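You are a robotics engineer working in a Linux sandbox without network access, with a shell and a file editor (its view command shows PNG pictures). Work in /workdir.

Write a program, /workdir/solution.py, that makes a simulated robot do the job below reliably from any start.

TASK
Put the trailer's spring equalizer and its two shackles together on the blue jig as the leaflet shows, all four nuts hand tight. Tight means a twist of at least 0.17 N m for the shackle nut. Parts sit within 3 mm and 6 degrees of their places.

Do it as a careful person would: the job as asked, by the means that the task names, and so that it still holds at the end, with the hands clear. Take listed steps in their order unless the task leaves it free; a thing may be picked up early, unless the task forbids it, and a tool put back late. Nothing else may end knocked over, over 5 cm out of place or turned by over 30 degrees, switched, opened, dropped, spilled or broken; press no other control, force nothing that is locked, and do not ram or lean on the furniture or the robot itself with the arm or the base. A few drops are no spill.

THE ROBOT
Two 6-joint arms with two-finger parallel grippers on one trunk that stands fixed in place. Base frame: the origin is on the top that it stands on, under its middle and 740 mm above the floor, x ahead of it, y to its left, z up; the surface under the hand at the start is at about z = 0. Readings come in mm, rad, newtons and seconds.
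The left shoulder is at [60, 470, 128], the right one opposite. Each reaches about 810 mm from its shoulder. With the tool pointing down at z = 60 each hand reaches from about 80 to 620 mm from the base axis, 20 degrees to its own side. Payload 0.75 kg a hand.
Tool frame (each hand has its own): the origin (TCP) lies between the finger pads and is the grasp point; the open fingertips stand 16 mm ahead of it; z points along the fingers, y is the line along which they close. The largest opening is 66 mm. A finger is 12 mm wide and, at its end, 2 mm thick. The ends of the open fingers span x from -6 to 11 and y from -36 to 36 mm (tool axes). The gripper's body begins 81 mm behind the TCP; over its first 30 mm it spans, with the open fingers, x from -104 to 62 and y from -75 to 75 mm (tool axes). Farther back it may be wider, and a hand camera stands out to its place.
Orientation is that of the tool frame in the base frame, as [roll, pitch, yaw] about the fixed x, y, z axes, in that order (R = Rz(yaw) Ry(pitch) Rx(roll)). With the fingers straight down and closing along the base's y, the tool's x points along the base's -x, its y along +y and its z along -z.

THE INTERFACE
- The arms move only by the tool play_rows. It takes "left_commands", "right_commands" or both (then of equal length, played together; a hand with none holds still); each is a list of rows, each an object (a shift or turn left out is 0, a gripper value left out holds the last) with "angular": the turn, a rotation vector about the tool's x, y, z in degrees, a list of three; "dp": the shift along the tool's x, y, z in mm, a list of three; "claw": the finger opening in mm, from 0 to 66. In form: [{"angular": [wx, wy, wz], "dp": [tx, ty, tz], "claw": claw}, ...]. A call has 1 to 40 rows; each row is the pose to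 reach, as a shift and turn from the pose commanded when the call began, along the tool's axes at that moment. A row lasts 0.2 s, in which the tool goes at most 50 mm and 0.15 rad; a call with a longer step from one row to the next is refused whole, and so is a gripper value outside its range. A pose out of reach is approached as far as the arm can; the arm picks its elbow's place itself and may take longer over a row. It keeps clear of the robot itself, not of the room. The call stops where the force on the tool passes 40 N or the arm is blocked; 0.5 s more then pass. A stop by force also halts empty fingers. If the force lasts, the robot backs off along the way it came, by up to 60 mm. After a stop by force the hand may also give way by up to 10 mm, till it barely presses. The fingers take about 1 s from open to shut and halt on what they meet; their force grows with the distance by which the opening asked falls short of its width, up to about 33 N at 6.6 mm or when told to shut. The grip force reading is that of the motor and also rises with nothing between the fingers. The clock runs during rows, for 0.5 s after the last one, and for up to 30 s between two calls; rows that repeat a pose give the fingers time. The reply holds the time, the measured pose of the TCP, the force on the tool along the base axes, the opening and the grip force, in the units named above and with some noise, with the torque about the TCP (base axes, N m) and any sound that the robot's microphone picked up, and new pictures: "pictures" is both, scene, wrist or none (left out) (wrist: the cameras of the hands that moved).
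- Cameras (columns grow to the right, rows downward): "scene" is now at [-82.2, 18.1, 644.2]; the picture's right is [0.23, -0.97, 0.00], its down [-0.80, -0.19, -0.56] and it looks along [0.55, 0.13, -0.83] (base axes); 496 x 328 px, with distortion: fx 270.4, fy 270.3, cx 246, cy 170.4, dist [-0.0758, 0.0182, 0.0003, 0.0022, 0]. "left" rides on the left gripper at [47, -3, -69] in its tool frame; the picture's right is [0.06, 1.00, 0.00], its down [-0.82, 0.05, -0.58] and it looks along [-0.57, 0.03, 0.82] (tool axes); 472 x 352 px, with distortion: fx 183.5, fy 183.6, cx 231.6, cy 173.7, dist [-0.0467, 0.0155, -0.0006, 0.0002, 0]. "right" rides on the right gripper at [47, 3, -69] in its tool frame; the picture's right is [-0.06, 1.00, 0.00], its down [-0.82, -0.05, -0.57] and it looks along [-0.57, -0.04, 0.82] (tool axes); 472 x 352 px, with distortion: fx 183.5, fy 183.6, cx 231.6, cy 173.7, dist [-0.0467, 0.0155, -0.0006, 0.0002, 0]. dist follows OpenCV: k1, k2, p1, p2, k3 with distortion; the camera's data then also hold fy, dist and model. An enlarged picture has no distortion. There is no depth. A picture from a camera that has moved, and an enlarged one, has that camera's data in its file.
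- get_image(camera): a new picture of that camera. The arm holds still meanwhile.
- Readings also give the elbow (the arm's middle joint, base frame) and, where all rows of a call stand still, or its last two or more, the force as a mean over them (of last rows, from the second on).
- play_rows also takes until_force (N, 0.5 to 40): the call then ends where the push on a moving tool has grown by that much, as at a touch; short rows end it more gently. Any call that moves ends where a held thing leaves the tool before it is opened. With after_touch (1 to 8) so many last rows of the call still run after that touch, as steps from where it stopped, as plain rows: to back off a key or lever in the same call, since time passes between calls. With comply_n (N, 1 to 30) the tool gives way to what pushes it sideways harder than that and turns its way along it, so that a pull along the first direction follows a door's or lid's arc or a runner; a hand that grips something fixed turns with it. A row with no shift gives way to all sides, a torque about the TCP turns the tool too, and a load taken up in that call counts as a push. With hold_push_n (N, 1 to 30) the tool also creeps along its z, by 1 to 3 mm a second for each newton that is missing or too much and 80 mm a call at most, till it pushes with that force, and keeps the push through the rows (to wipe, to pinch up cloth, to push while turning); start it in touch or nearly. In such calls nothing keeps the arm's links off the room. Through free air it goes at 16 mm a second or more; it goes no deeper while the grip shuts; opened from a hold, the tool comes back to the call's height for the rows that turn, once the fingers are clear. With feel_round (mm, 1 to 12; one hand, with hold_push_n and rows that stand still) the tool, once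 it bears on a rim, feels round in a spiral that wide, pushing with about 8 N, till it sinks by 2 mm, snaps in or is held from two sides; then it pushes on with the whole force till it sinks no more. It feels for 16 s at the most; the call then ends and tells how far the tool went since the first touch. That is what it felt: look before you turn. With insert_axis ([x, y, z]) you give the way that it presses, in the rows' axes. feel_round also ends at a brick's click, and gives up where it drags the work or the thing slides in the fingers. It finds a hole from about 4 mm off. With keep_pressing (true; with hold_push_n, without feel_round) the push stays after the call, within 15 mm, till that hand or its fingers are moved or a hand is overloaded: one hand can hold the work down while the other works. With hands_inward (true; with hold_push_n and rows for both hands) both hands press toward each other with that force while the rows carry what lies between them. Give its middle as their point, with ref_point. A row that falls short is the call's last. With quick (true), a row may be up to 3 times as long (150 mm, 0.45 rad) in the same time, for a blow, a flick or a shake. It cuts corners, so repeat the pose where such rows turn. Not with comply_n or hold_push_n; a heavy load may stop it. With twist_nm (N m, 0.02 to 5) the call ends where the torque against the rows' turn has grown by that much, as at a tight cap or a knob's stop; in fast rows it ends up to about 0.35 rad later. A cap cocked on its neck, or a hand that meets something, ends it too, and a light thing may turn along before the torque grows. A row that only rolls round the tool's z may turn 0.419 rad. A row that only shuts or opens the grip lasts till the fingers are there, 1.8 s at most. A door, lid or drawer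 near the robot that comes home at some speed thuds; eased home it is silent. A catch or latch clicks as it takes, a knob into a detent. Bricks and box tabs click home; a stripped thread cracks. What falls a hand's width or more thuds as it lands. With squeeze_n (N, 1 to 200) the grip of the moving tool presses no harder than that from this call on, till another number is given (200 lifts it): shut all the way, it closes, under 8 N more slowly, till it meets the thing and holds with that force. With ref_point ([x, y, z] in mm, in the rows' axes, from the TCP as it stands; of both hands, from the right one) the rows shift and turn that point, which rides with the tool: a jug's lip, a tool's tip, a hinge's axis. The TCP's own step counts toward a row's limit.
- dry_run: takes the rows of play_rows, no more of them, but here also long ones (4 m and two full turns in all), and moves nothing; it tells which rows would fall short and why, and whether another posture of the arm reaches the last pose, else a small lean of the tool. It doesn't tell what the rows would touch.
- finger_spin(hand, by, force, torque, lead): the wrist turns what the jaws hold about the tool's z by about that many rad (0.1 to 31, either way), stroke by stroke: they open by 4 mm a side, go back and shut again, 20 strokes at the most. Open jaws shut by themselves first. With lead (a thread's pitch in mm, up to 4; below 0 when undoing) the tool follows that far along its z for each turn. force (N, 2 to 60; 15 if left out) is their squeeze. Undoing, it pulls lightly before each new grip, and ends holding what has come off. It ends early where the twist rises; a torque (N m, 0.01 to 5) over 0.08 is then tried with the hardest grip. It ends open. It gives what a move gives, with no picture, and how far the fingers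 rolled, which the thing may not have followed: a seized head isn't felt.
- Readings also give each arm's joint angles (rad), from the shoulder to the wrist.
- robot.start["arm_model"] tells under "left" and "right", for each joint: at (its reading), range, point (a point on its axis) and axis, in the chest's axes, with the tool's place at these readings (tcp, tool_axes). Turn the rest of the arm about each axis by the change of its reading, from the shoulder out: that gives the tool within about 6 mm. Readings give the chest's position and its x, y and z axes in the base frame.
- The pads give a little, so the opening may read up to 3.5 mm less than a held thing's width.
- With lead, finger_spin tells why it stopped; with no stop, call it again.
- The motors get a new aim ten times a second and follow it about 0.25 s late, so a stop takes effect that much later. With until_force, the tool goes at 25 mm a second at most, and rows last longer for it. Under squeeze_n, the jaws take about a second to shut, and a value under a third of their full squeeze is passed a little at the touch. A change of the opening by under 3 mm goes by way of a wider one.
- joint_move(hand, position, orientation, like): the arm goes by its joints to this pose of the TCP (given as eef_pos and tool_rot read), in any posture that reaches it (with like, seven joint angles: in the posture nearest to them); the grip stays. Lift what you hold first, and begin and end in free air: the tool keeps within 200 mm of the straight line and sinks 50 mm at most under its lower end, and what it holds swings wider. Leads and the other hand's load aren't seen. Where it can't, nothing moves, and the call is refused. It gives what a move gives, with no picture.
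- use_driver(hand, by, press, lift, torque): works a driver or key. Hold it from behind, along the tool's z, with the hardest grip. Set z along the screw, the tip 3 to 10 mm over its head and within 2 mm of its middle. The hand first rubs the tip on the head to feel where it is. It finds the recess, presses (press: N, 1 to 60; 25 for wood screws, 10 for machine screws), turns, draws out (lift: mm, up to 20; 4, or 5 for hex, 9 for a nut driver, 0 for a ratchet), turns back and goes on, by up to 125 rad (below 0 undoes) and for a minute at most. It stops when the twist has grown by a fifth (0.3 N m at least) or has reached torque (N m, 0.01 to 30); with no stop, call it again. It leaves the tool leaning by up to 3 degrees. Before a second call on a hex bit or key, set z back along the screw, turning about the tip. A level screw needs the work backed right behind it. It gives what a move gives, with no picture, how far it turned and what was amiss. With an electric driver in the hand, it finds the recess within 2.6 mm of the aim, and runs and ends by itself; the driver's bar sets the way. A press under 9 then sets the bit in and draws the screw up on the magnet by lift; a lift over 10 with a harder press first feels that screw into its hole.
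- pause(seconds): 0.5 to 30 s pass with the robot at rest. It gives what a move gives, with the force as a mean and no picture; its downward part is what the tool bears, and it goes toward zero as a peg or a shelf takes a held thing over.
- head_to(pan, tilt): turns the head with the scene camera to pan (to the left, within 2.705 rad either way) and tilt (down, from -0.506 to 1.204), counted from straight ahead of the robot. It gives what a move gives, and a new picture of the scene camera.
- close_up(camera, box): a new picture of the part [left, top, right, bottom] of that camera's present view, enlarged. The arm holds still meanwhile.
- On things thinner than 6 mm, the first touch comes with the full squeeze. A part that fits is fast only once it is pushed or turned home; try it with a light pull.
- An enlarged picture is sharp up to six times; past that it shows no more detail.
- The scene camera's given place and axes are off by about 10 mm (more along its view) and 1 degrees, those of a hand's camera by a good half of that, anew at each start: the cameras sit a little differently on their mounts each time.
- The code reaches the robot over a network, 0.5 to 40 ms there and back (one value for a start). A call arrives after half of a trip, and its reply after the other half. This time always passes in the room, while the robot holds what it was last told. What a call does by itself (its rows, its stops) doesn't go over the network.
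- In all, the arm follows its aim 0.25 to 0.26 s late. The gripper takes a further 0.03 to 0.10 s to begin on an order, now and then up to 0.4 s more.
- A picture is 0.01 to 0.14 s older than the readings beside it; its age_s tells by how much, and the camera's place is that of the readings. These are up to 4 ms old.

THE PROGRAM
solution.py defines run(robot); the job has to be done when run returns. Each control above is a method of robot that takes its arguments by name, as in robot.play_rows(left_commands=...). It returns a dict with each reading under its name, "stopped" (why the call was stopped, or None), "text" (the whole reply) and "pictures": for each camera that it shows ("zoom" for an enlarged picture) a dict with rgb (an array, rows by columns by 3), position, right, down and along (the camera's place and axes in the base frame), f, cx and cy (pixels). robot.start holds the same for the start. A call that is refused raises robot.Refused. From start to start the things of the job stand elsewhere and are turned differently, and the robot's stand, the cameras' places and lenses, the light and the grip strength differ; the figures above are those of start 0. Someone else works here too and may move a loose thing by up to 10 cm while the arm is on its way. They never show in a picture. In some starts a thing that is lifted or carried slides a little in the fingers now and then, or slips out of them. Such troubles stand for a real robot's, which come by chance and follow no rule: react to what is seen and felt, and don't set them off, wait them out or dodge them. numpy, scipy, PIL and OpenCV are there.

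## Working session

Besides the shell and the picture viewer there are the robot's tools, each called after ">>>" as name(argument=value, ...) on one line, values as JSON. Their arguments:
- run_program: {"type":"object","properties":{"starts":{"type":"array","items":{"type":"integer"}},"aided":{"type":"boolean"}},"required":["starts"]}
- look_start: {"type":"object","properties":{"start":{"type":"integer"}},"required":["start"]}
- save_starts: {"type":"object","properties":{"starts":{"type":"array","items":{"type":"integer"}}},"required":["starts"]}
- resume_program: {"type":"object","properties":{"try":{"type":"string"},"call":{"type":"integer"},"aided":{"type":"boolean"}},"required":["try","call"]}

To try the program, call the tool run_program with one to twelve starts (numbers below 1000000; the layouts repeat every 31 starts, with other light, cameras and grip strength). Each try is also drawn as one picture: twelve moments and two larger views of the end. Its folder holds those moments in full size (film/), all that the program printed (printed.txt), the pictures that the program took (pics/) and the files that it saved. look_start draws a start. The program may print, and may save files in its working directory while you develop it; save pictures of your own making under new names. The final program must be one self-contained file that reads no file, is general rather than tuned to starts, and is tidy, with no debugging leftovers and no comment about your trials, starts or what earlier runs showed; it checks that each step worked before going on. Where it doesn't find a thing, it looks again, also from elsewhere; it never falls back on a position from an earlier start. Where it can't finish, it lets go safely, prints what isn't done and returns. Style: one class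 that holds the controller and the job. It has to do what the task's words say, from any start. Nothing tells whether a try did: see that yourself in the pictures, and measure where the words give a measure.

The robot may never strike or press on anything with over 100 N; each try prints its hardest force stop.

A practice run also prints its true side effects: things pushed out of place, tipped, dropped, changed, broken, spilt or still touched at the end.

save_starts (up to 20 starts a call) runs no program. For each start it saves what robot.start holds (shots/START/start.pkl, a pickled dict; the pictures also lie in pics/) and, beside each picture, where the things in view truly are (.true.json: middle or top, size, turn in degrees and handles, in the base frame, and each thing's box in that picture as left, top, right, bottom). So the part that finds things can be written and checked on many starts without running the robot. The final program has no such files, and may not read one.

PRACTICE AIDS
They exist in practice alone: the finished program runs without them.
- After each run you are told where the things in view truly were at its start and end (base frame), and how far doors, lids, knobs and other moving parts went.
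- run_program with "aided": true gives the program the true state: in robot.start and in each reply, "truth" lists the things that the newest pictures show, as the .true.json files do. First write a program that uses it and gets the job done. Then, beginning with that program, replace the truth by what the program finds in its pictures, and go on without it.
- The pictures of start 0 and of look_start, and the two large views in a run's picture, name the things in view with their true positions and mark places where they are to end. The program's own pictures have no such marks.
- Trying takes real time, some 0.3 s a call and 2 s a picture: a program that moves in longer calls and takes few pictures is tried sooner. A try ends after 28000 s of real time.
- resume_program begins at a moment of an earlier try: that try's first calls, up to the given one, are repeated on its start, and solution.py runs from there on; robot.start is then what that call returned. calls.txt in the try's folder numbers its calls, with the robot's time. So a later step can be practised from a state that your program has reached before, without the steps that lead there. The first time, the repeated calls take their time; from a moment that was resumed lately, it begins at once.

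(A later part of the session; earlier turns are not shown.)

```bash
cd /workdir && sed -n '1,/^def fit/p' src/d_vision.py; cat src/d_wsurvey.py
```

```text
# ---------------------------------------------------------------- matching shapes to pictures

PIXEL_ORIGIN = 0.5
TABLE_SIGHT = np.array([(-0.88, -0.62), (0.88, 0.43)])  # the corners of a panorama, as slopes


def camera_frame(picture):
    axes = np.array([picture[key] for key in ("right", "down", "along")]).T
    return pose(Rotation.from_matrix(axes).as_matrix(), picture["position"])


def make_view(picture):
    """An enlarged picture with its camera and its colour gradients."""
    rgb = np.asarray(picture["rgb"], np.float32)
    smooth = cv2.GaussianBlur(rgb, (0, 0), 0.8)
    gx, gy = (cv2.Sobel(smooth, cv2.CV_32F, dx, 1 - dx, scale=1 / 8) for dx in (1, 0))
    grain = np.percentile(norm(gx[::3, ::3], axis=2), 30)
    faint = 2.0 * grain + 0.025 * cv2.GaussianBlur(rgb.mean(2), (0, 0), 3) + 0.3
    return Record(rgb=smooth, gx=gx, gy=gy, faint=faint.astype(np.float32), frame=camera_frame(picture), f=picture["f"],
                  centre=np.array([picture["cx"], picture["cy"]]) - PIXEL_ORIGIN,
                  size=np.array(rgb.shape[1::-1]), screens=[])


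def stitch(pictures, f):
    """One picture out of enlarged ones of the same camera; later ones lie on top."""
    low, high = TABLE_SIGHT * f
    rgb = np.zeros((*np.round(high - low).astype(int)[::-1], 3), np.uint8)
    for picture in pictures:
        scale = f / picture["f"]
        shift = (PIXEL_ORIGIN - np.array([picture["cx"], picture["cy"]])) * scale - low - PIXEL_ORIGIN
        cv2.warpAffine(np.asarray(picture["rgb"], np.uint8), np.c_[scale * np.eye(2), shift], rgb.shape[1::-1], rgb,
                       cv2.INTER_LINEAR, cv2.BORDER_TRANSPARENT)
    return {**pictures[0], "rgb": rgb, "f": f, "cx": -low[0], "cy": -low[1]}


def project(view, points):
    local = (points - view.frame[:3, 3]) @ view.frame[:3, :3]
    return view.centre + view.f * local[..., :2] / np.maximum(local[..., 2:], 1.0)


def sight(view, pixels):
    """Unit rays through pixels."""
    flat = (np.asarray(pixels, float) - view.centre) / view.f
    return unit(flat @ view.frame[:3, :2].T + view.frame[:3, 2])


def on_level(view, pixels, height):
    rays = sight(view, pixels)
    return view.frame[:3, 3] + rays * (height - view.frame[2, 3]) / rays[..., 2:]


def sample(image, pixels):
    """Values of an image at a table (rows, columns, 2) of places."""
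    return cv2.remap(image, pixels.astype(np.float32), None, cv2.INTER_LINEAR)


def outline(view, form, frame, screens=(), spacing=3.0):
    """The edge points of a shape that show in a view: places, pixels and normals in the picture."""
    eye = apply(inv(frame), view.frame[:3, 3])
    towards = eye - form.edges[:, :3]
    front_a, front_b = (np.einsum("ij,ij->i", towards, form.edges[:, k:k + 3]) > 0 for k in (6, 9))
    edges = form.edges[(front_a != front_b) | (front_a & form.creased)]
    points = apply(frame, edges[:, :3])
    pixels = project(view, points)
    normals = unit(project(view, points + 0.1 * edges[:, 3:6] @ frame[:3, :3].T) - pixels) @ [[0, 1], [-1, 0]]
    keep = np.flatnonzero(((pixels > 3) & (pixels < view.size - 4)).all(1))
    cells = (pixels[keep] / spacing).astype(int)
    keep = keep[np.unique(cells[:, 0] * 4096 + cells[:, 1], return_index=True)[1]]
    keep = keep[~hidden(form, eye, edges[keep, :3], -0.12)]
    for other, other_frame, margin in screens:
        back = inv(other_frame)
        keep = keep[~hidden(other, apply(back, view.frame[:3, 3]), apply(back, points[keep]), margin)]
    return points[keep], pixels[keep], normals[keep]


def edge_strength(view, pixels, normals):
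    """Colour gradient across the normals (n, 2) at pixels (n, m, 2), and how sure an edge that is (0 to 1)."""
    normals = normals.astype(np.float32)
    across = sample(view.gx, pixels) * normals[:, :1, None] + sample(view.gy, pixels) * normals[:, 1:, None]
    power = np.einsum("ijk,ijk->ij", across, across)
    return np.sqrt(power), power / (power + sample(view.faint, pixels) ** 2 + 1e-6)


def edges_near(view, pixels, normals, reach, count=4):
    """The clearest edges along each normal: their distances in pixels and their weights."""
    steps = np.arange(-np.ceil(reach) - 1, np.ceil(reach) + 1.1)
    strength, sure = edge_strength(view, pixels[:, None] + normals[:, None] * steps[:, None], normals)
    before, here, after = strength[:, :-2], strength[:, 1:-1], strength[:, 2:]
    weight = np.where((here > before) & (here >= after), sure[:, 1:-1], 0)
    weight *= np.sqrt(here / (here.max(1, keepdims=True) + 1e-6))
    offset = steps[1:-1] + np.clip(0.5 * (after - before) / np.maximum(2 * here - before - after, 1e-6), -0.5, 0.5)
    best = np.argsort(-weight, axis=1)[:, :count]
    return np.take_along_axis(offset, best, 1), np.take_along_axis(weight, best, 1)


def direction_maps(view):
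    """Two images: how sure an edge each pixel is, times the cosine and sine of twice its direction."""
    if not hasattr(view, "directions"):
        xx, yy, xy = (np.einsum("ijk,ijk->ij", a, b) for a, b in
                      ((view.gx, view.gx), (view.gy, view.gy), (view.gx, view.gy)))
        view.directions = np.dstack([xx - yy, 2 * xy]) / (xx + yy + 2 * view.faint ** 2)[..., None]
    return view.directions


def edge_stencil(pixels, normals, size):
    """A small image whose product with the direction maps sums to the mean agreement of these edge points."""
    stencil = np.zeros((size[1], size[0], 2), np.float32)
    columns, rows = np.clip(np.round(pixels).astype(int), 0, np.subtract(size, 1)).T
    stencil[rows, columns] = np.c_[2 * normals[:, 0] ** 2 - 1, 2 * normals.prod(1)] / max(len(pixels), 12)
    return stencil


def slide(view, form, frame, reach, screens=(), blur=1.0):
    """Shift a shape across the view by up to reach (mm) to where it fits best: the frame and its score."""
    points, pixels, normals = outline(view, form, frame, screens)
    if len(points) < 12:
        return frame, 0.0
    depth = 1 / np.mean(1 / ((points - view.frame[:3, 3]) @ view.frame[:3, 2]))
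    span = int(min(reach * view.f / depth, 90)) + 1
    low, high = np.floor(pixels.min(0)).astype(int), np.ceil(pixels.max(0)).astype(int) + 1
    stencil = edge_stencil(pixels - low, normals, high - low)
    padded = cv2.copyMakeBorder(direction_maps(view), span, span, span, span, cv2.BORDER_CONSTANT)
    scores = cv2.matchTemplate(padded[low[1]:high[1] + 2 * span, low[0]:high[0] + 2 * span], stencil, cv2.TM_CCORR)
    _, score, _, where = cv2.minMaxLoc(cv2.GaussianBlur(scores, (0, 0), blur))
    return shifted(frame, view.frame[:3, :2] @ (np.array(where) - span) * depth / view.f), score


def fit(views, members, frame, spread, reach=2.0, expected=None, rounds=3):


# ---------------------------------------------------------------- finding loose parts

LEAST_PATCH = {"grey": (7, 900), "yellow": (3, 180)}  # width and area, in pixels


def usual_colour(logs, region):
    """For each pixel, the median colour of a region round about it."""
    coarse = np.where(region[::8, ::8, None], logs[::8, ::8], np.median(logs[region][::7], axis=0) if region.any() else 0)
    smooth = cv2.medianBlur(np.clip((coarse - 2) * 70, 0, 255).astype(np.uint8), 41)
    return cv2.resize(smooth, logs.shape[1::-1]).astype(np.float32) / 70 + 2


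def colour_masks(view, open_ground):
    """Which pixels show grey things, and which brass or bronze, judged against the board, the jig and the mat."""
    logs = np.log(cv2.GaussianBlur(view.rgb, (0, 0), 1) + 8)
    board, jig = (covered(view, [(form, np.eye(4))], 0) for form in (BOARD, JIG))
    grounds = [(board & ~jig, (-4.5, 0, 4.5)), (jig, (2.5, 0, -2.5)), (~board, (7, -11, 4))]
    grey = open_ground
    for region, contrast in grounds:
        near = cv2.dilate(region.astype(np.uint8), np.ones((9, 9))) > 0
        grey = grey & (~near | ((logs - usual_colour(logs, region & open_ground)) @ np.float32(contrast) > 1))
    red, green, blue = np.moveaxis(logs - usual_colour(logs, grounds[0][0] & open_ground), 2, 0)
    return {"grey": grey & (red - blue < 0.1), "yellow": open_ground & (red - blue > 0.3) & (red - green > -0.12)}


def find_leaflet(view):
    """The frame of the leaflet: where the ground behind the board looks bright over its whole width."""
    places = ball_grid(range(172, 200, 4), range(-400, 401, 2), [0], 0)[:, :3].reshape(7, -1, 3)
    bright = np.log(np.median(sample(view.rgb, project(view, places))[..., 0], axis=0) + 30)
    sums = np.convolve(bright, np.ones(213), "same")
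    return pose(None, places[0, sums.argmax()] * Y)


def silhouette(view, form, frame):
    """The pixels that a shape covers: a small mask and its top left corner in the view."""
    rims = [cv2.convexHull(project(view, apply(frame, body.edges[:, :3])).astype(np.float32)) for body in form.solids]
    corners = np.concatenate(rims)[:, 0].clip(-300, view.size + 300)
    low = np.floor(corners.min(0)).astype(int)
    mask = np.zeros(np.ceil(corners.max(0) - low + 1).astype(int)[::-1], np.float32)
    for rim in rims:
        cv2.fillConvexPoly(mask, np.round((rim - low) * 8).astype(np.int32), 1, shift=3)
    return mask, low


def covered(view, things, margin):
    """The pixels that shapes cover, with a margin in pixels."""
    canvas = np.zeros(view.size[::-1], np.float32)
    for form, frame, *_ in things:
        mask, low = silhouette(view, form, frame)
        canvas += cv2.warpAffine(mask, np.c_[np.eye(2), low], canvas.shape[::-1], flags=cv2.INTER_NEAREST)
    return cv2.dilate(canvas, np.ones((2 * margin + 1,) * 2)) > 0


def rested(form, rotation, eye, middle):
    """The frame of a shape that is moved along the line from the eye through its middle till it lies on the ground."""
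    ray, rim = (middle - eye) / (middle - eye)[2], (form.edges[::3, :3] - form.middle) @ rotation[:3, :3].T
    middle = eye + ray * (level(middle) - rim[:, 2].min() - eye[2])
    for _ in range(3):
        middle = middle + ray * (level(middle + 0.9 * rim) - (middle + rim)[:, 2]).max()
    return pose(rotation, middle - rotation[:3, :3] @ form.middle)


def slope(form, frame):
    """The level axis about which a shape at the edge of the board or the jig may lean; zero elsewhere."""
    around = np.c_[circle(16), np.zeros(16)]
    places = apply(frame, form.middle) + around * form.radius
    heights = np.where(abs(places[:, 1]) < JIG.high[1], level(places), np.minimum(level(places), BOARD_TOP))
    return np.cross(unit(((heights - heights.mean()) @ around).round(3)), Z)


def overlap(view, form, frame, evidence, reach):
    """Shift a shape by up to reach (pixels) to where it agrees best with the evidence of colours and edges.

    Returns its middle there, that agreement, and the sum of the colour evidence that it covers with its area.
    """
    mask, low = silhouette(view, form, frame)
    _, pixels, normals = outline(view, form, frame, spacing=4)
    stencil = np.dstack([mask / (mask.sum() + 1), 5 * edge_stencil(pixels - low, normals, mask.shape[::-1])])
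    window = cv2.warpAffine(evidence, np.c_[np.eye(2), reach - low], np.add(mask.shape[::-1], 2 * reach).tolist())
    _, agreement, _, (x, y) = cv2.minMaxLoc(cv2.matchTemplate(window, stencil, cv2.TM_CCORR))
    middle, total = apply(frame, form.middle), np.sum(mask * window[y:y + len(mask), x:x + mask.shape[1], 0])
    return on_level(view, project(view, middle) + (x, y) - reach, middle[2]), agreement, total, mask.sum() + 1


def explain(view, sort, blob, evidence):
    """The pose in which a part of this kind fits a patch of its colour best, with its scores."""
    form, eye = sort.shape, view.frame[:3, 3]
    pixels = np.argwhere(blob)[:, ::-1]
    reach, options = int(min(np.ptp(pixels, axis=0).max() / 2, 130)), []
    for rotation in sort.rests:
        frame = rested(form, rotation, eye, on_level(view, pixels.mean(0), 20))
        middle, agreement, total, area = overlap(view, form, frame, evidence, reach)
        if total > 0.1 * area and agreement > 1.2:
            options.append((agreement, rested(form, rotation, eye, middle)))
    ranked = [frame for _, frame in sorted(options, key=lambda option: -option[0])]
    starts = [(frame, 0) for upright in (True, False) for frame in [f for f in ranked if (f[2, 2] > 0.5) == upright][:3]]
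    starts += [(frame, rise / form.radius) for frame, _ in starts if slope(form, frame).any() for rise in (5, 10)]
    best = Record(merit=0.0)
    for frame, lean in starts:
        start = rested(form, turn(lean * slope(form, frame)) @ frame[:3, :3], eye, apply(frame, form.middle))
        local, tip = pose(start, -start[:3, :3] @ form.middle), 0.1 if lean else 0.004
        guesses = [start @ inv(local) @ pose(turn(Z * yaw * DEG)) for yaw in ((0, -5, 5) if len(sort.feet) > 1 else [0])]
        found = search([view], [(form, local)], guesses, (4, 4, 0.5, tip, tip, 0.2), 5, 1 + form.radius / 14, enough=0.65)
        found.frame = found.frame @ local
        *_, total, area = overlap(view, form, found.frame, evidence, 0)
        found.merit = found.score + 0.5 * total / np.sqrt(area * np.clip(len(pixels), area, 2 * area)) - 0.05 * (lean > 0)
        best = max(best, found, key=lambda option: option.merit)
    best.kind = sort
    return best


def find_parts(view, sorts, table):
    """Whatever looks like a part of these kinds on the table. The view's screens are left out."""
    open_ground = covered(view, [table], 0) & ~covered(view, view.screens, 4)
    masks, found = colour_masks(view, open_ground), []
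    background = open_ground & ~np.any(list(masks.values()), axis=0)
    directions = cv2.GaussianBlur(direction_maps(view), (0, 0), 2.5)
    for colour, mask in masks.items():
        left, candidates = mask.astype(np.uint8), [sort for sort in sorts if sort.colour == colour]
        thinnest, smallest = LEAST_PATCH[colour]
        while candidates:
            left = cv2.morphologyEx(left, cv2.MORPH_OPEN, np.ones((thinnest, thinnest)))
            contours = cv2.findContours(cv2.morphologyEx(left, cv2.MORPH_CLOSE, np.ones((5, 5))),
                                        cv2.RETR_EXTERNAL, cv2.CHAIN_APPROX_SIMPLE)[0]
            largest = max(contours, key=cv2.contourArea, default=None)
            if largest is None or cv2.contourArea(largest) < smallest:
                break
            blob = cv2.drawContours(np.zeros_like(left), [largest], 0, 1, cv2.FILLED) > 0
            evidence = np.dstack([np.where(blob | (left > 0), 1, -1.0 * background).astype(np.float32), directions])
            options = [explain(view, sort, blob, evidence) for sort in candidates]
            part = max(options, key=lambda option: option.merit - 0.2 * (option.kind is STRAP))  # a link holds a strap's outline
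            if part.merit > 0.7 and part.score > 0.45 and part.count > 25:
                found.append(part)
                view.screens = view.screens + [(part.kind.shape, part.frame, 0.5)]
                taken = covered(view, view.screens[-1:], 3)
                blob = taken if (taken & (left > 0)).any() else blob
            left[blob] = 0
    return found
```

```bash
cd /workdir && (timeout 280 ./py exp/rand.py 0 30 > /tmp/o1 2>&1 & timeout 280 ./py exp/rand.py 30 60 > /tmp/o2 2>&1; wait); cat /tmp/o1 /tmp/o2 | cut -c1-220
```

```text
1 [355 -35] 22 ['tow link 15 14s']
34 [305  15] 19 ['early']
36 [355  15] 21 ['early']
41 [355 -85] 22 ['tow equalizer 6 1s']
```

```bash
cd /workdir && ls && wc -l src/* && cat build.py && cat exp/full.py
```

```text
all.py
both
build.py
dev.py
edit.py
exp
lg
mont.py
pics
py
runs
shots
solution.py
src
src_v1
src_v2
start0
    80 src/a_math.py
   122 src/b_shapes.py
   206 src/c_parts.py
   206 src/d_vision.py
   140 src/d_wsurvey.py
    97 src/e_arm.py
    84 src/f_plan.py
   173 src/g_control.py
   121 src/h_see.py
   390 src/i_handle.py
    76 src/j_nuts.py
   149 src/k_job.py
     4 src/z_run.py
  1848 total
import sys,glob,base64,zlib,dis,builtins,re
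src=''.join(open(f).read() for f in sorted(glob.glob('/workdir/src/[a-y]*.py' if len(sys.argv)>1 else '/workdir/src/*.py')))
if len(sys.argv)>1:
    src+=open('/workdir/exp/devhooks.py').read()
    if len(sys.argv)>2:
        B={}
        for f in sys.argv[2:]:
            run,n=f.split(':'); t=[float(l.split()[1]) for l in open(f'/workdir/runs/{run}/log.txt') if l.split()[0]==n and 'STATE' in l][-1]
            B[t]=base64.b64encode(zlib.compress(open(f'/workdir/runs/{run}/state/{n}.pkl','rb').read()))
        src+='BLOBS=%r\n'%B
    else: src+='BLOBS={}\n'
    src+=open(sys.argv[1]).read()
code=compile(src,'solution.py','exec')
def walk(c):
    yield c
    for k in c.co_consts:
        if hasattr(k,'co_code'): yield from walk(k)
defined={i.argval for i in dis.get_instructions(code) if i.opname in('STORE_NAME','STORE_GLOBAL')}|set(dir(builtins))
used={i.argval for c in walk(code) for i in dis.get_instructions(c) if i.opname in('LOAD_GLOBAL',)}
if used-defined: print('UNDEFINED',used-defined)
attrs=set(re.findall(r'self\.(\w+)\(',src))-set(re.findall(r'    def (\w+)',src))
if attrs: print('NO METHOD',attrs)
open('/workdir/solution.py','w').write(src)
def run(robot):
    a=begin(robot)
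    try: a.work()
    except Exception: log(traceback.format_exc()[-500:],show=True)
    pickle.dump(a.robot.replies,open('replies.pkl','wb'))
```

```bash
cd /workdir && cat devhooks.py 2>/dev/null || find . -name "devhooks*" -not -path "./runs/*"
```

```text
./exp/devhooks.py
```

```bash
cd /workdir && cat exp/devhooks.py && cat src/a_math.py src/b_shapes.py
```

```text
# ---------------- dev hooks
import pickle, time, os, traceback, base64, zlib
np.set_printoptions(precision=1, suppress=True, linewidth=200, sign=' ', floatmode='fixed')
LOG=open('log.txt','w'); STATE=Record(t=0,n=0,calls=0,last=None,views=[],depth=0,F={})
def log(*a,show=False):
    line='%4d %6.1f '%(STATE.calls,STATE.t)+' '*STATE.depth+' '.join(('%.2f'%x if isinstance(x,float) else str(x)) for x in a); LOG.write(line+'\n'); LOG.flush()
    if show: print(line)
def g6(a,b): return gap(a,b)*[1,1,1,57.3,57.3,57.3]
_search=search
def search(views,members,guesses,*a,**k):
    t=time.process_time(); r=_search(views,members,guesses,*a,**k)
    if getattr(STATE,'quiet',False): return r
    import sys; who=sys._getframe(1).f_code.co_name+'<'+sys._getframe(2).f_code.co_name
    v=views[0]; im=(255*(np.clip(v.rgb[...,::-1],0,255)/255)**.75).astype(np.uint8).copy()
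    for form,local in members:
        for u,w in outline(v,form,r.frame@local,v.screens)[1]: im[int(round(w)),int(round(u))]=(0,0,255)
    cv2.putText(im,'%d %s %.2f'%(STATE.n,who,r.score),(3,14),0,.5,(255,0,255),1); os.makedirs('fit',exist_ok=True); cv2.imwrite('fit/%03d.png'%STATE.n,im)
    log('fit#%d'%STATE.n,who,r.score,r.count,g6(guesses[0],r.frame),'cpu',time.process_time()-t); STATE.n+=1
    return r
class Spy:
    def __init__(s,r): s.r=r; s.start=r.start; s.Refused=r.Refused; s.replies=[]
    def __getattr__(s,n):
        def f(**k):
            r=getattr(s.r,n)(**k); STATE.calls+=1; STATE.t=r.get('time',STATE.t); STATE.last=r; STATE.F.update({k:r[k+'_ft_force'] for k in('left','right') if k+'_ft_force' in r}); STATE.truth=r.get('truth')
            s.replies.append((n,k,{a:b for a,b in r.items() if a!='pictures'}))
            extra=[l for l in r['text'].split('\n') if not l.startswith(('time','left_','right_','chest','head','left joints','right joints'))]
            if n!='close_up' and (extra or r.get('stopped')): log('  !',n,r.get('stopped'),extra)
            return r
        return f
def trace(cls,*names):
    for n in names:
        def w(self,*a,_f=getattr(cls,n),_n=n,**k):
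            c=STATE.calls; STATE.depth+=1
            try: r=_f(self,*a,**k)
            finally: STATE.depth-=1
            arm=a[0] if a and hasattr(a[0],'sag') else None
            log(_n,'calls',STATE.calls-c,'->',r if isinstance(r,(float,bool,str,np.bool_)) else '',*((arm.name[0],apply(tool_of(arm),PINCH),'w',arm.width,'F',np.array(STATE.F.get(arm.name,0)),'sag',(arm.sag*1000).round().astype(int)) if arm else ()))
            return r
        setattr(cls,n,w)
KIND={'link':LINK,'bushing':BUSHING,'equalizer':EQUALIZER,'strap':STRAP,'washer':WASHER,'nut':NUT}
def truth_origin(things): return np.array(max([t['centre'] for t in things if 'strap' in t['name']],key=lambda c:c[1]))*[1,1,0]+[-55,175,0]
def truth_parts(things):
    J=truth_origin(things); out=[]
    for t in things:
        k=KIND[t['name'].split()[-1]]; R=turn(Z*(t['yaw']+(90 if k is not NUT else 0))*DEG)
        out.append(Record(kind=k,seat=None,tilt=t['tilt'],frame=pose(R,np.array(t['centre'])-J)@pose(None,{'link':[0,0,-41.5],'equalizer':[-20,0,0]}.get(k.name,[0,0,0]))))
    return out
def dump_state(a,name):
    d={k:v for k,v in vars(a).items() if k not in('robot','lenses') and not callable(v)}
    d['lenses']={k:{**v,'rgb':np.zeros(v['rgb'].shape,np.uint8)} for k,v in a.lenses.items()}
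    class P(pickle.Pickler):
        def persistent_id(s,o): return next((k.name for k in KINDS if k is o),None)
    import io; b=io.BytesIO(); P(b).dump(d); os.makedirs('state',exist_ok=True); open(f'state/{STATE.calls}.pkl','wb').write(zlib.compress(b.getvalue())); log('STATE',name)
def load_state(cls,robot,blob):
    import io
    class U(pickle.Unpickler):
        def persistent_load(s,n): return KIND[n]
    a=cls.__new__(cls); vars(a).update(U(io.BytesIO(zlib.decompress(zlib.decompress(base64.b64decode(blob))))).load()); a.robot=robot
    a.take_readings(robot.pause(seconds=.5)); return a
_print=print
def print(*a):
    line=' '.join(map(str,a))
    if line.startswith(('Setback','Done','Not done')): return log(line[:150],show=True)
    _print(line)
_find_parts=find_parts
def find_parts(view,sorts,table):
    STATE.quiet=True; t=time.process_time(); F=_find_parts(view,sorts,table); STATE.quiet=False
    if sorts:
        im=np.clip(view.rgb[...,::-1]*1.2,0,255).astype(np.uint8).copy()
        for p in F:
            for u,w in outline(view,p.kind.shape,p.frame)[1]: im[int(round(w)),int(round(u))]=(0,0,255)
        os.makedirs('fit',exist_ok=True); cv2.imwrite('fit/%03d.jpg'%STATE.n,im); log('parts#%d'%STATE.n,'cpu',time.process_time()-t,'; '.join('%s %.2f %s %d'%(p.kind.name[:2],p.merit,p.frame[:3,3].round().astype(int),np.arccos(min(1,abs(p.frame[2,2])))/DEG) for p in F)); STATE.n+=1
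    return F
def _truth(a,part):
    tr=[t for t in (STATE.truth or []) if part.kind.name in t['name']]; m=apply(part.frame,part.kind.shape.middle)
    if not tr: return None
    J=np.r_[(np.round((inv(a.base)[:2,3]-[355,-35])/50)*50+[355,-35]),0]; t=min(tr,key=lambda t:norm(t['centre']-J-m))
    return 'true %s %s %s'%((t['centre']-J).round().astype(int),t['yaw'],t['tilt'])
def _hook(name,after=None,before=None):
    f=getattr(Assembler,name)
    def w(self,*a,**k):
        if before: before(self,*a)
        r=f(self,*a,**k)
        if after: after(self,r,*a)
        return r
    setattr(Assembler,name,w)
_hook('attempt',before=lambda a,step:dump_state(a,step.__name__))
_hook('deliver',before=lambda a,arm,*r:dump_state(a,'held'))
_hook('take_hold',before=lambda a,p:log('PLAN',p.part.kind.name,p.arm.name,p.part.frame[:3,3],'->',*((p.seat.frame[:3,3],'' if p.seat.final else 'stopover') if hasattr(p,'seat') else ('tow',(p.moves[-1]@p.part.frame)[:3,3])),'tilt',angle_between(p.grip.frame[:3,2],-Z)/DEG,'cost',p.cost))
_hook('locate',after=lambda a,r,arm,part:log('LOCATED',apply(part.frame,part.kind.shape.middle),'tilt',np.arccos(min(1,abs(part.frame[2,2])))/DEG,_truth(a,part)))
_hook('measure_held',after=lambda a,r,arm:log('HELD',apply(arm.held.frame,arm.held.kind.shape.middle),'tilt',np.arccos(min(1,abs(arm.held.frame[2,2])))/DEG,'in',arm.in_hand[:3,3],'w',arm.width,_truth(a,arm.held)))
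_hook('check_seat',after=lambda a,r,arm,part,seat:log('SEAT',part.kind.name,r,part.seat is seat,part.frame[:3,3]-seat.frame[:3,3],np.array(misfit(part,seat.seen))*[1,1,57.3],_truth(a,part),show=part.seat is not seat))
_hook('roll',after=lambda a,r,arm,ang:log('roll',ang,r,'q6',arm.angles[5],'M',arm.torque,'w',arm.width))
trace(Assembler,'settle','lower','straight','travel','grip','calibrate','release','slip_over','regrip','twist','jiggle','ease_down','onto_bushings')
def begin(robot):
    robot=Spy(robot); t=robot.start['time']
    return load_state(Assembler,robot,BLOBS[min(BLOBS,key=lambda k:abs(k-t))]) if t>5 else Assembler(robot)
from functools import lru_cache
from itertools import product
from types import SimpleNamespace as Record

import cv2
import numpy as np
from numpy.linalg import inv, norm
from scipy.optimize import least_squares
from scipy.spatial import ConvexHull
from scipy.spatial.transform import Rotation

cv2.setNumThreads(1)
X, Y, Z = np.eye(3)
DEG = np.pi / 180


# ---------------------------------------------------------------- rigid motions

def turn(vector):
    """Rotation matrix of a rotation vector."""
    return cv2.Rodrigues(np.asarray(vector, float))[0]


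def turn_vector(rotation):
    return Rotation.from_matrix(rotation[:3, :3]).as_rotvec()


def pose(rotation=None, place=None):
    result = np.eye(4)
    if rotation is not None:
        result[:3, :3] = rotation[:3, :3]
    if place is not None:
        result[:3, 3] = place
    return result


def apply(frame, points):
    return np.asarray(points, float) @ frame[:3, :3].T + frame[:3, 3]


def shifted(frame, shift):
    return pose(frame, frame[:3, 3] + shift)


def nudged(frame, step):
    """The frame shifted by step[:3] and turned about its own origin by step[3:] (outer axes)."""
    return pose(turn(step[3:]) @ frame[:3, :3], frame[:3, 3] + step[:3])


def gap(frame, goal):
    """The step that nudges frame to goal."""
    return np.r_[goal[:3, 3] - frame[:3, 3], turn_vector(goal[:3, :3] @ frame[:3, :3].T)]


def unit(vector):
    vector = np.asarray(vector, float)
    return vector / (norm(vector, axis=-1, keepdims=True) + 1e-12)


def angle_between(a, b):
    return np.arctan2(norm(np.cross(a, b)), np.dot(a, b))


def align(a, b):
    """The least rotation that takes direction a to direction b."""
    return turn(unit(np.cross(a, b)) * angle_between(a, b))


def wrap(angle, period=2 * np.pi):
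    return (angle + period / 2) % period - period / 2


def heading(vector):
    return np.arctan2(vector[1], vector[0])


def circle(count, start=0.0):
    angles = start + np.arange(count) * 2 * np.pi / count
    return np.c_[np.cos(angles), np.sin(angles)]


# ---------------------------------------------------------------- shapes

def edge_samples(start, end, normal_a, normal_b, spacing=1.5):
    """Points along straight edges, as rows of: place, direction, the normals of both faces."""
    start, end, normal_a, normal_b = (np.reshape(a, (-1, 3)) for a in (start, end, normal_a, normal_b))
    counts = np.maximum(1, np.round(norm(end - start, axis=1) / spacing)).astype(int)
    edge = np.repeat(np.arange(len(start)), counts)
    share = (np.arange(len(edge)) - (np.cumsum(counts) - counts)[edge] + 0.5) / counts[edge]
    along = (end - start)[edge]
    return np.c_[start[edge] + along * share[:, None], unit(along), normal_a[edge], normal_b[edge]]


def wall_edges(core, profile, rounded, facing, spacing):
    """Edges of a wall that keeps the distances of profile [(distance, z), ...] from a convex polygon."""
    if len(core) == 1:
        offsets = circle(48)
        anchors = np.repeat(core, 48, axis=0)
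    else:
        sides = unit(np.roll(core, -1, axis=0) - core) @ [[0, -1], [1, 0]]
        anchors, offsets = [], []
        for corner, before, after in zip(core, np.roll(sides, 1, axis=0), sides):
            sweep = (heading(after) - heading(before)) % (2 * np.pi)
            angles = heading(before) + np.linspace(0, sweep, 2 + int(sweep / 0.14))
            fan = np.c_[np.cos(angles), np.sin(angles)] if rounded else [(before + after) / (1 + before @ after)]
            offsets.extend(fan)
            anchors.extend([corner] * len(fan))
        anchors, offsets = np.array(anchors), np.array(offsets)
    grid = np.array([np.c_[anchors + r * offsets, np.full(len(anchors), z)] for r, z in profile])
    beside = np.roll(grid, -1, axis=1)
    faces = facing * unit(np.cross(beside[:-1] - grid[:-1], grid[1:] - grid[:-1]))
    cap = np.broadcast_to(Z, grid[:1].shape)
    capped = np.concatenate([-cap, faces, cap])
    return np.r_[edge_samples(grid, beside, capped[:-1], capped[1:], spacing),
                 edge_samples(grid[:-1], grid[1:], np.roll(faces, 1, axis=1), faces, spacing)]


def solid(core, profile, holes=(), rounded=True, spacing=1.5):
    """A convex polygon (or a line or a point), widened by a profile along z, with round holes (x, y, r)."""
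    core, profile = np.array(core, float), np.array(profile, float)
    low, high = profile[0, 1], profile[-1, 1]
    edges = [wall_edges(core, profile, rounded, 1, spacing)]
    edges += [wall_edges(np.array([[x, y]]), [(r, low), (r, high)], True, -1, spacing) for x, y, r in holes]
    reach = profile[:, 0].max()
    return Record(core=core, profile=profile, holes=holes, edges=np.concatenate(edges), planes=None,
                  low=np.r_[core.min(0) - reach, low], high=np.r_[core.max(0) + reach, high])


def rod(x, y, radius, low, high, bore=None):
    return solid([(x, y)], [(radius, low), (radius, high)], [(x, y, bore)] if bore else ())


def block(x0, x1, y0, y1, low, high, spacing=1.5):
    return solid([(x0, y0), (x1, y0), (x1, y1), (x0, y1)], [(0, low), (0, high)], rounded=False, spacing=spacing)


def hull(corners, spacing=1.0):
    """The convex solid around some corners."""
    corners = np.array(corners, float)
    mesh = ConvexHull(corners)
    normals = mesh.equations[:, :3]
    creases = [(*corners[np.delete(triangle, k)], normals[face], normals[other])
               for face, triangle in enumerate(mesh.simplices) for k, other in enumerate(mesh.neighbors[face])
               if other > face and normals[face] @ normals[other] < 0.98]
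    return Record(planes=np.unique(mesh.equations.round(6), axis=0), low=corners.min(0), high=corners.max(0),
                  edges=edge_samples(*np.swapaxes(creases, 0, 1), spacing))


def shape(*solids):
    edges = np.concatenate([s.edges for s in solids])
    low, high = np.min([s.low for s in solids], 0), np.max([s.high for s in solids], 0)
    return Record(solids=solids, edges=edges, creased=np.sum(edges[:, 6:9] * edges[:, 9:], 1) < 0.8,
                  low=low, high=high, middle=(low + high) / 2, radius=norm(high - low) / 2)


def box_corners(form):
    return np.array(list(product(*zip(form.low, form.high))))


def solid_distance(body, points):
    """About the distance of points from a solid; below zero inside it."""
    if body.planes is not None:
        return (points @ body.planes[:, :3].T + body.planes[:, 3]).max(-1)
    x, y, z = np.moveaxis(points, -1, 0)
    flat, inside = np.inf, len(body.core) > 2
    for (ax, ay), (dx, dy) in zip(body.core, np.roll(body.core, -1, axis=0) - body.core):
        share = np.clip(((x - ax) * dx + (y - ay) * dy) / (dx * dx + dy * dy + 1e-9), 0, 1)
        flat = np.minimum(flat, np.hypot(x - ax - share * dx, y - ay - share * dy))
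        inside = inside & ((x - ax) * dy < (y - ay) * dx)
    flat = np.where(inside, -flat, flat) - np.interp(z, body.profile[:, 1], body.profile[:, 0])
    for hx, hy, radius in body.holes:
        flat = np.maximum(flat, radius - np.hypot(x - hx, y - hy))
    return np.maximum(flat, np.maximum(body.low[2] - z, z - body.high[2]))


def shape_distance(form, points):
    return np.min([solid_distance(s, points) for s in form.solids], axis=0)


def hidden(form, eye, points, margin):
    """Which points the shape, grown by margin, hides from the eye (all in the shape's frame)."""
    result = np.zeros(len(points), bool)
    rays = eye - points + 1e-9
    near = np.flatnonzero(norm(np.cross(form.middle - points, unit(rays)), axis=1) < form.radius + margin)
    for body in form.solids if len(near) else ():
        a, b = ((bound - points[near]) / rays[near] for bound in (body.low - margin, body.high + margin))
        enter, leave = np.maximum(np.minimum(a, b).max(1), 0), np.minimum(np.maximum(a, b).min(1), 1)
        crossing = enter < leave
        if not crossing.any():
            continue
        index, enter, leave = near[crossing], enter[crossing], leave[crossing]
        if body.planes is not None:
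            rate = rays[index] @ body.planes[:, :3].T + 1e-12
            cut = (margin - body.planes[:, 3] - points[index] @ body.planes[:, :3].T) / rate
            result[index] |= (np.where(rate < 0, cut, enter[:, None]).max(1).clip(0)
                              < np.where(rate > 0, cut, leave[:, None]).min(1).clip(max=1))
        else:
            shares = enter[:, None] + (leave - enter)[:, None] * np.linspace(0.002, 0.998, 10)
            probes = points[index, None] + rays[index, None] * shares[..., None]
            result[index] |= solid_distance(body, probes).min(1) < margin
    return result
```

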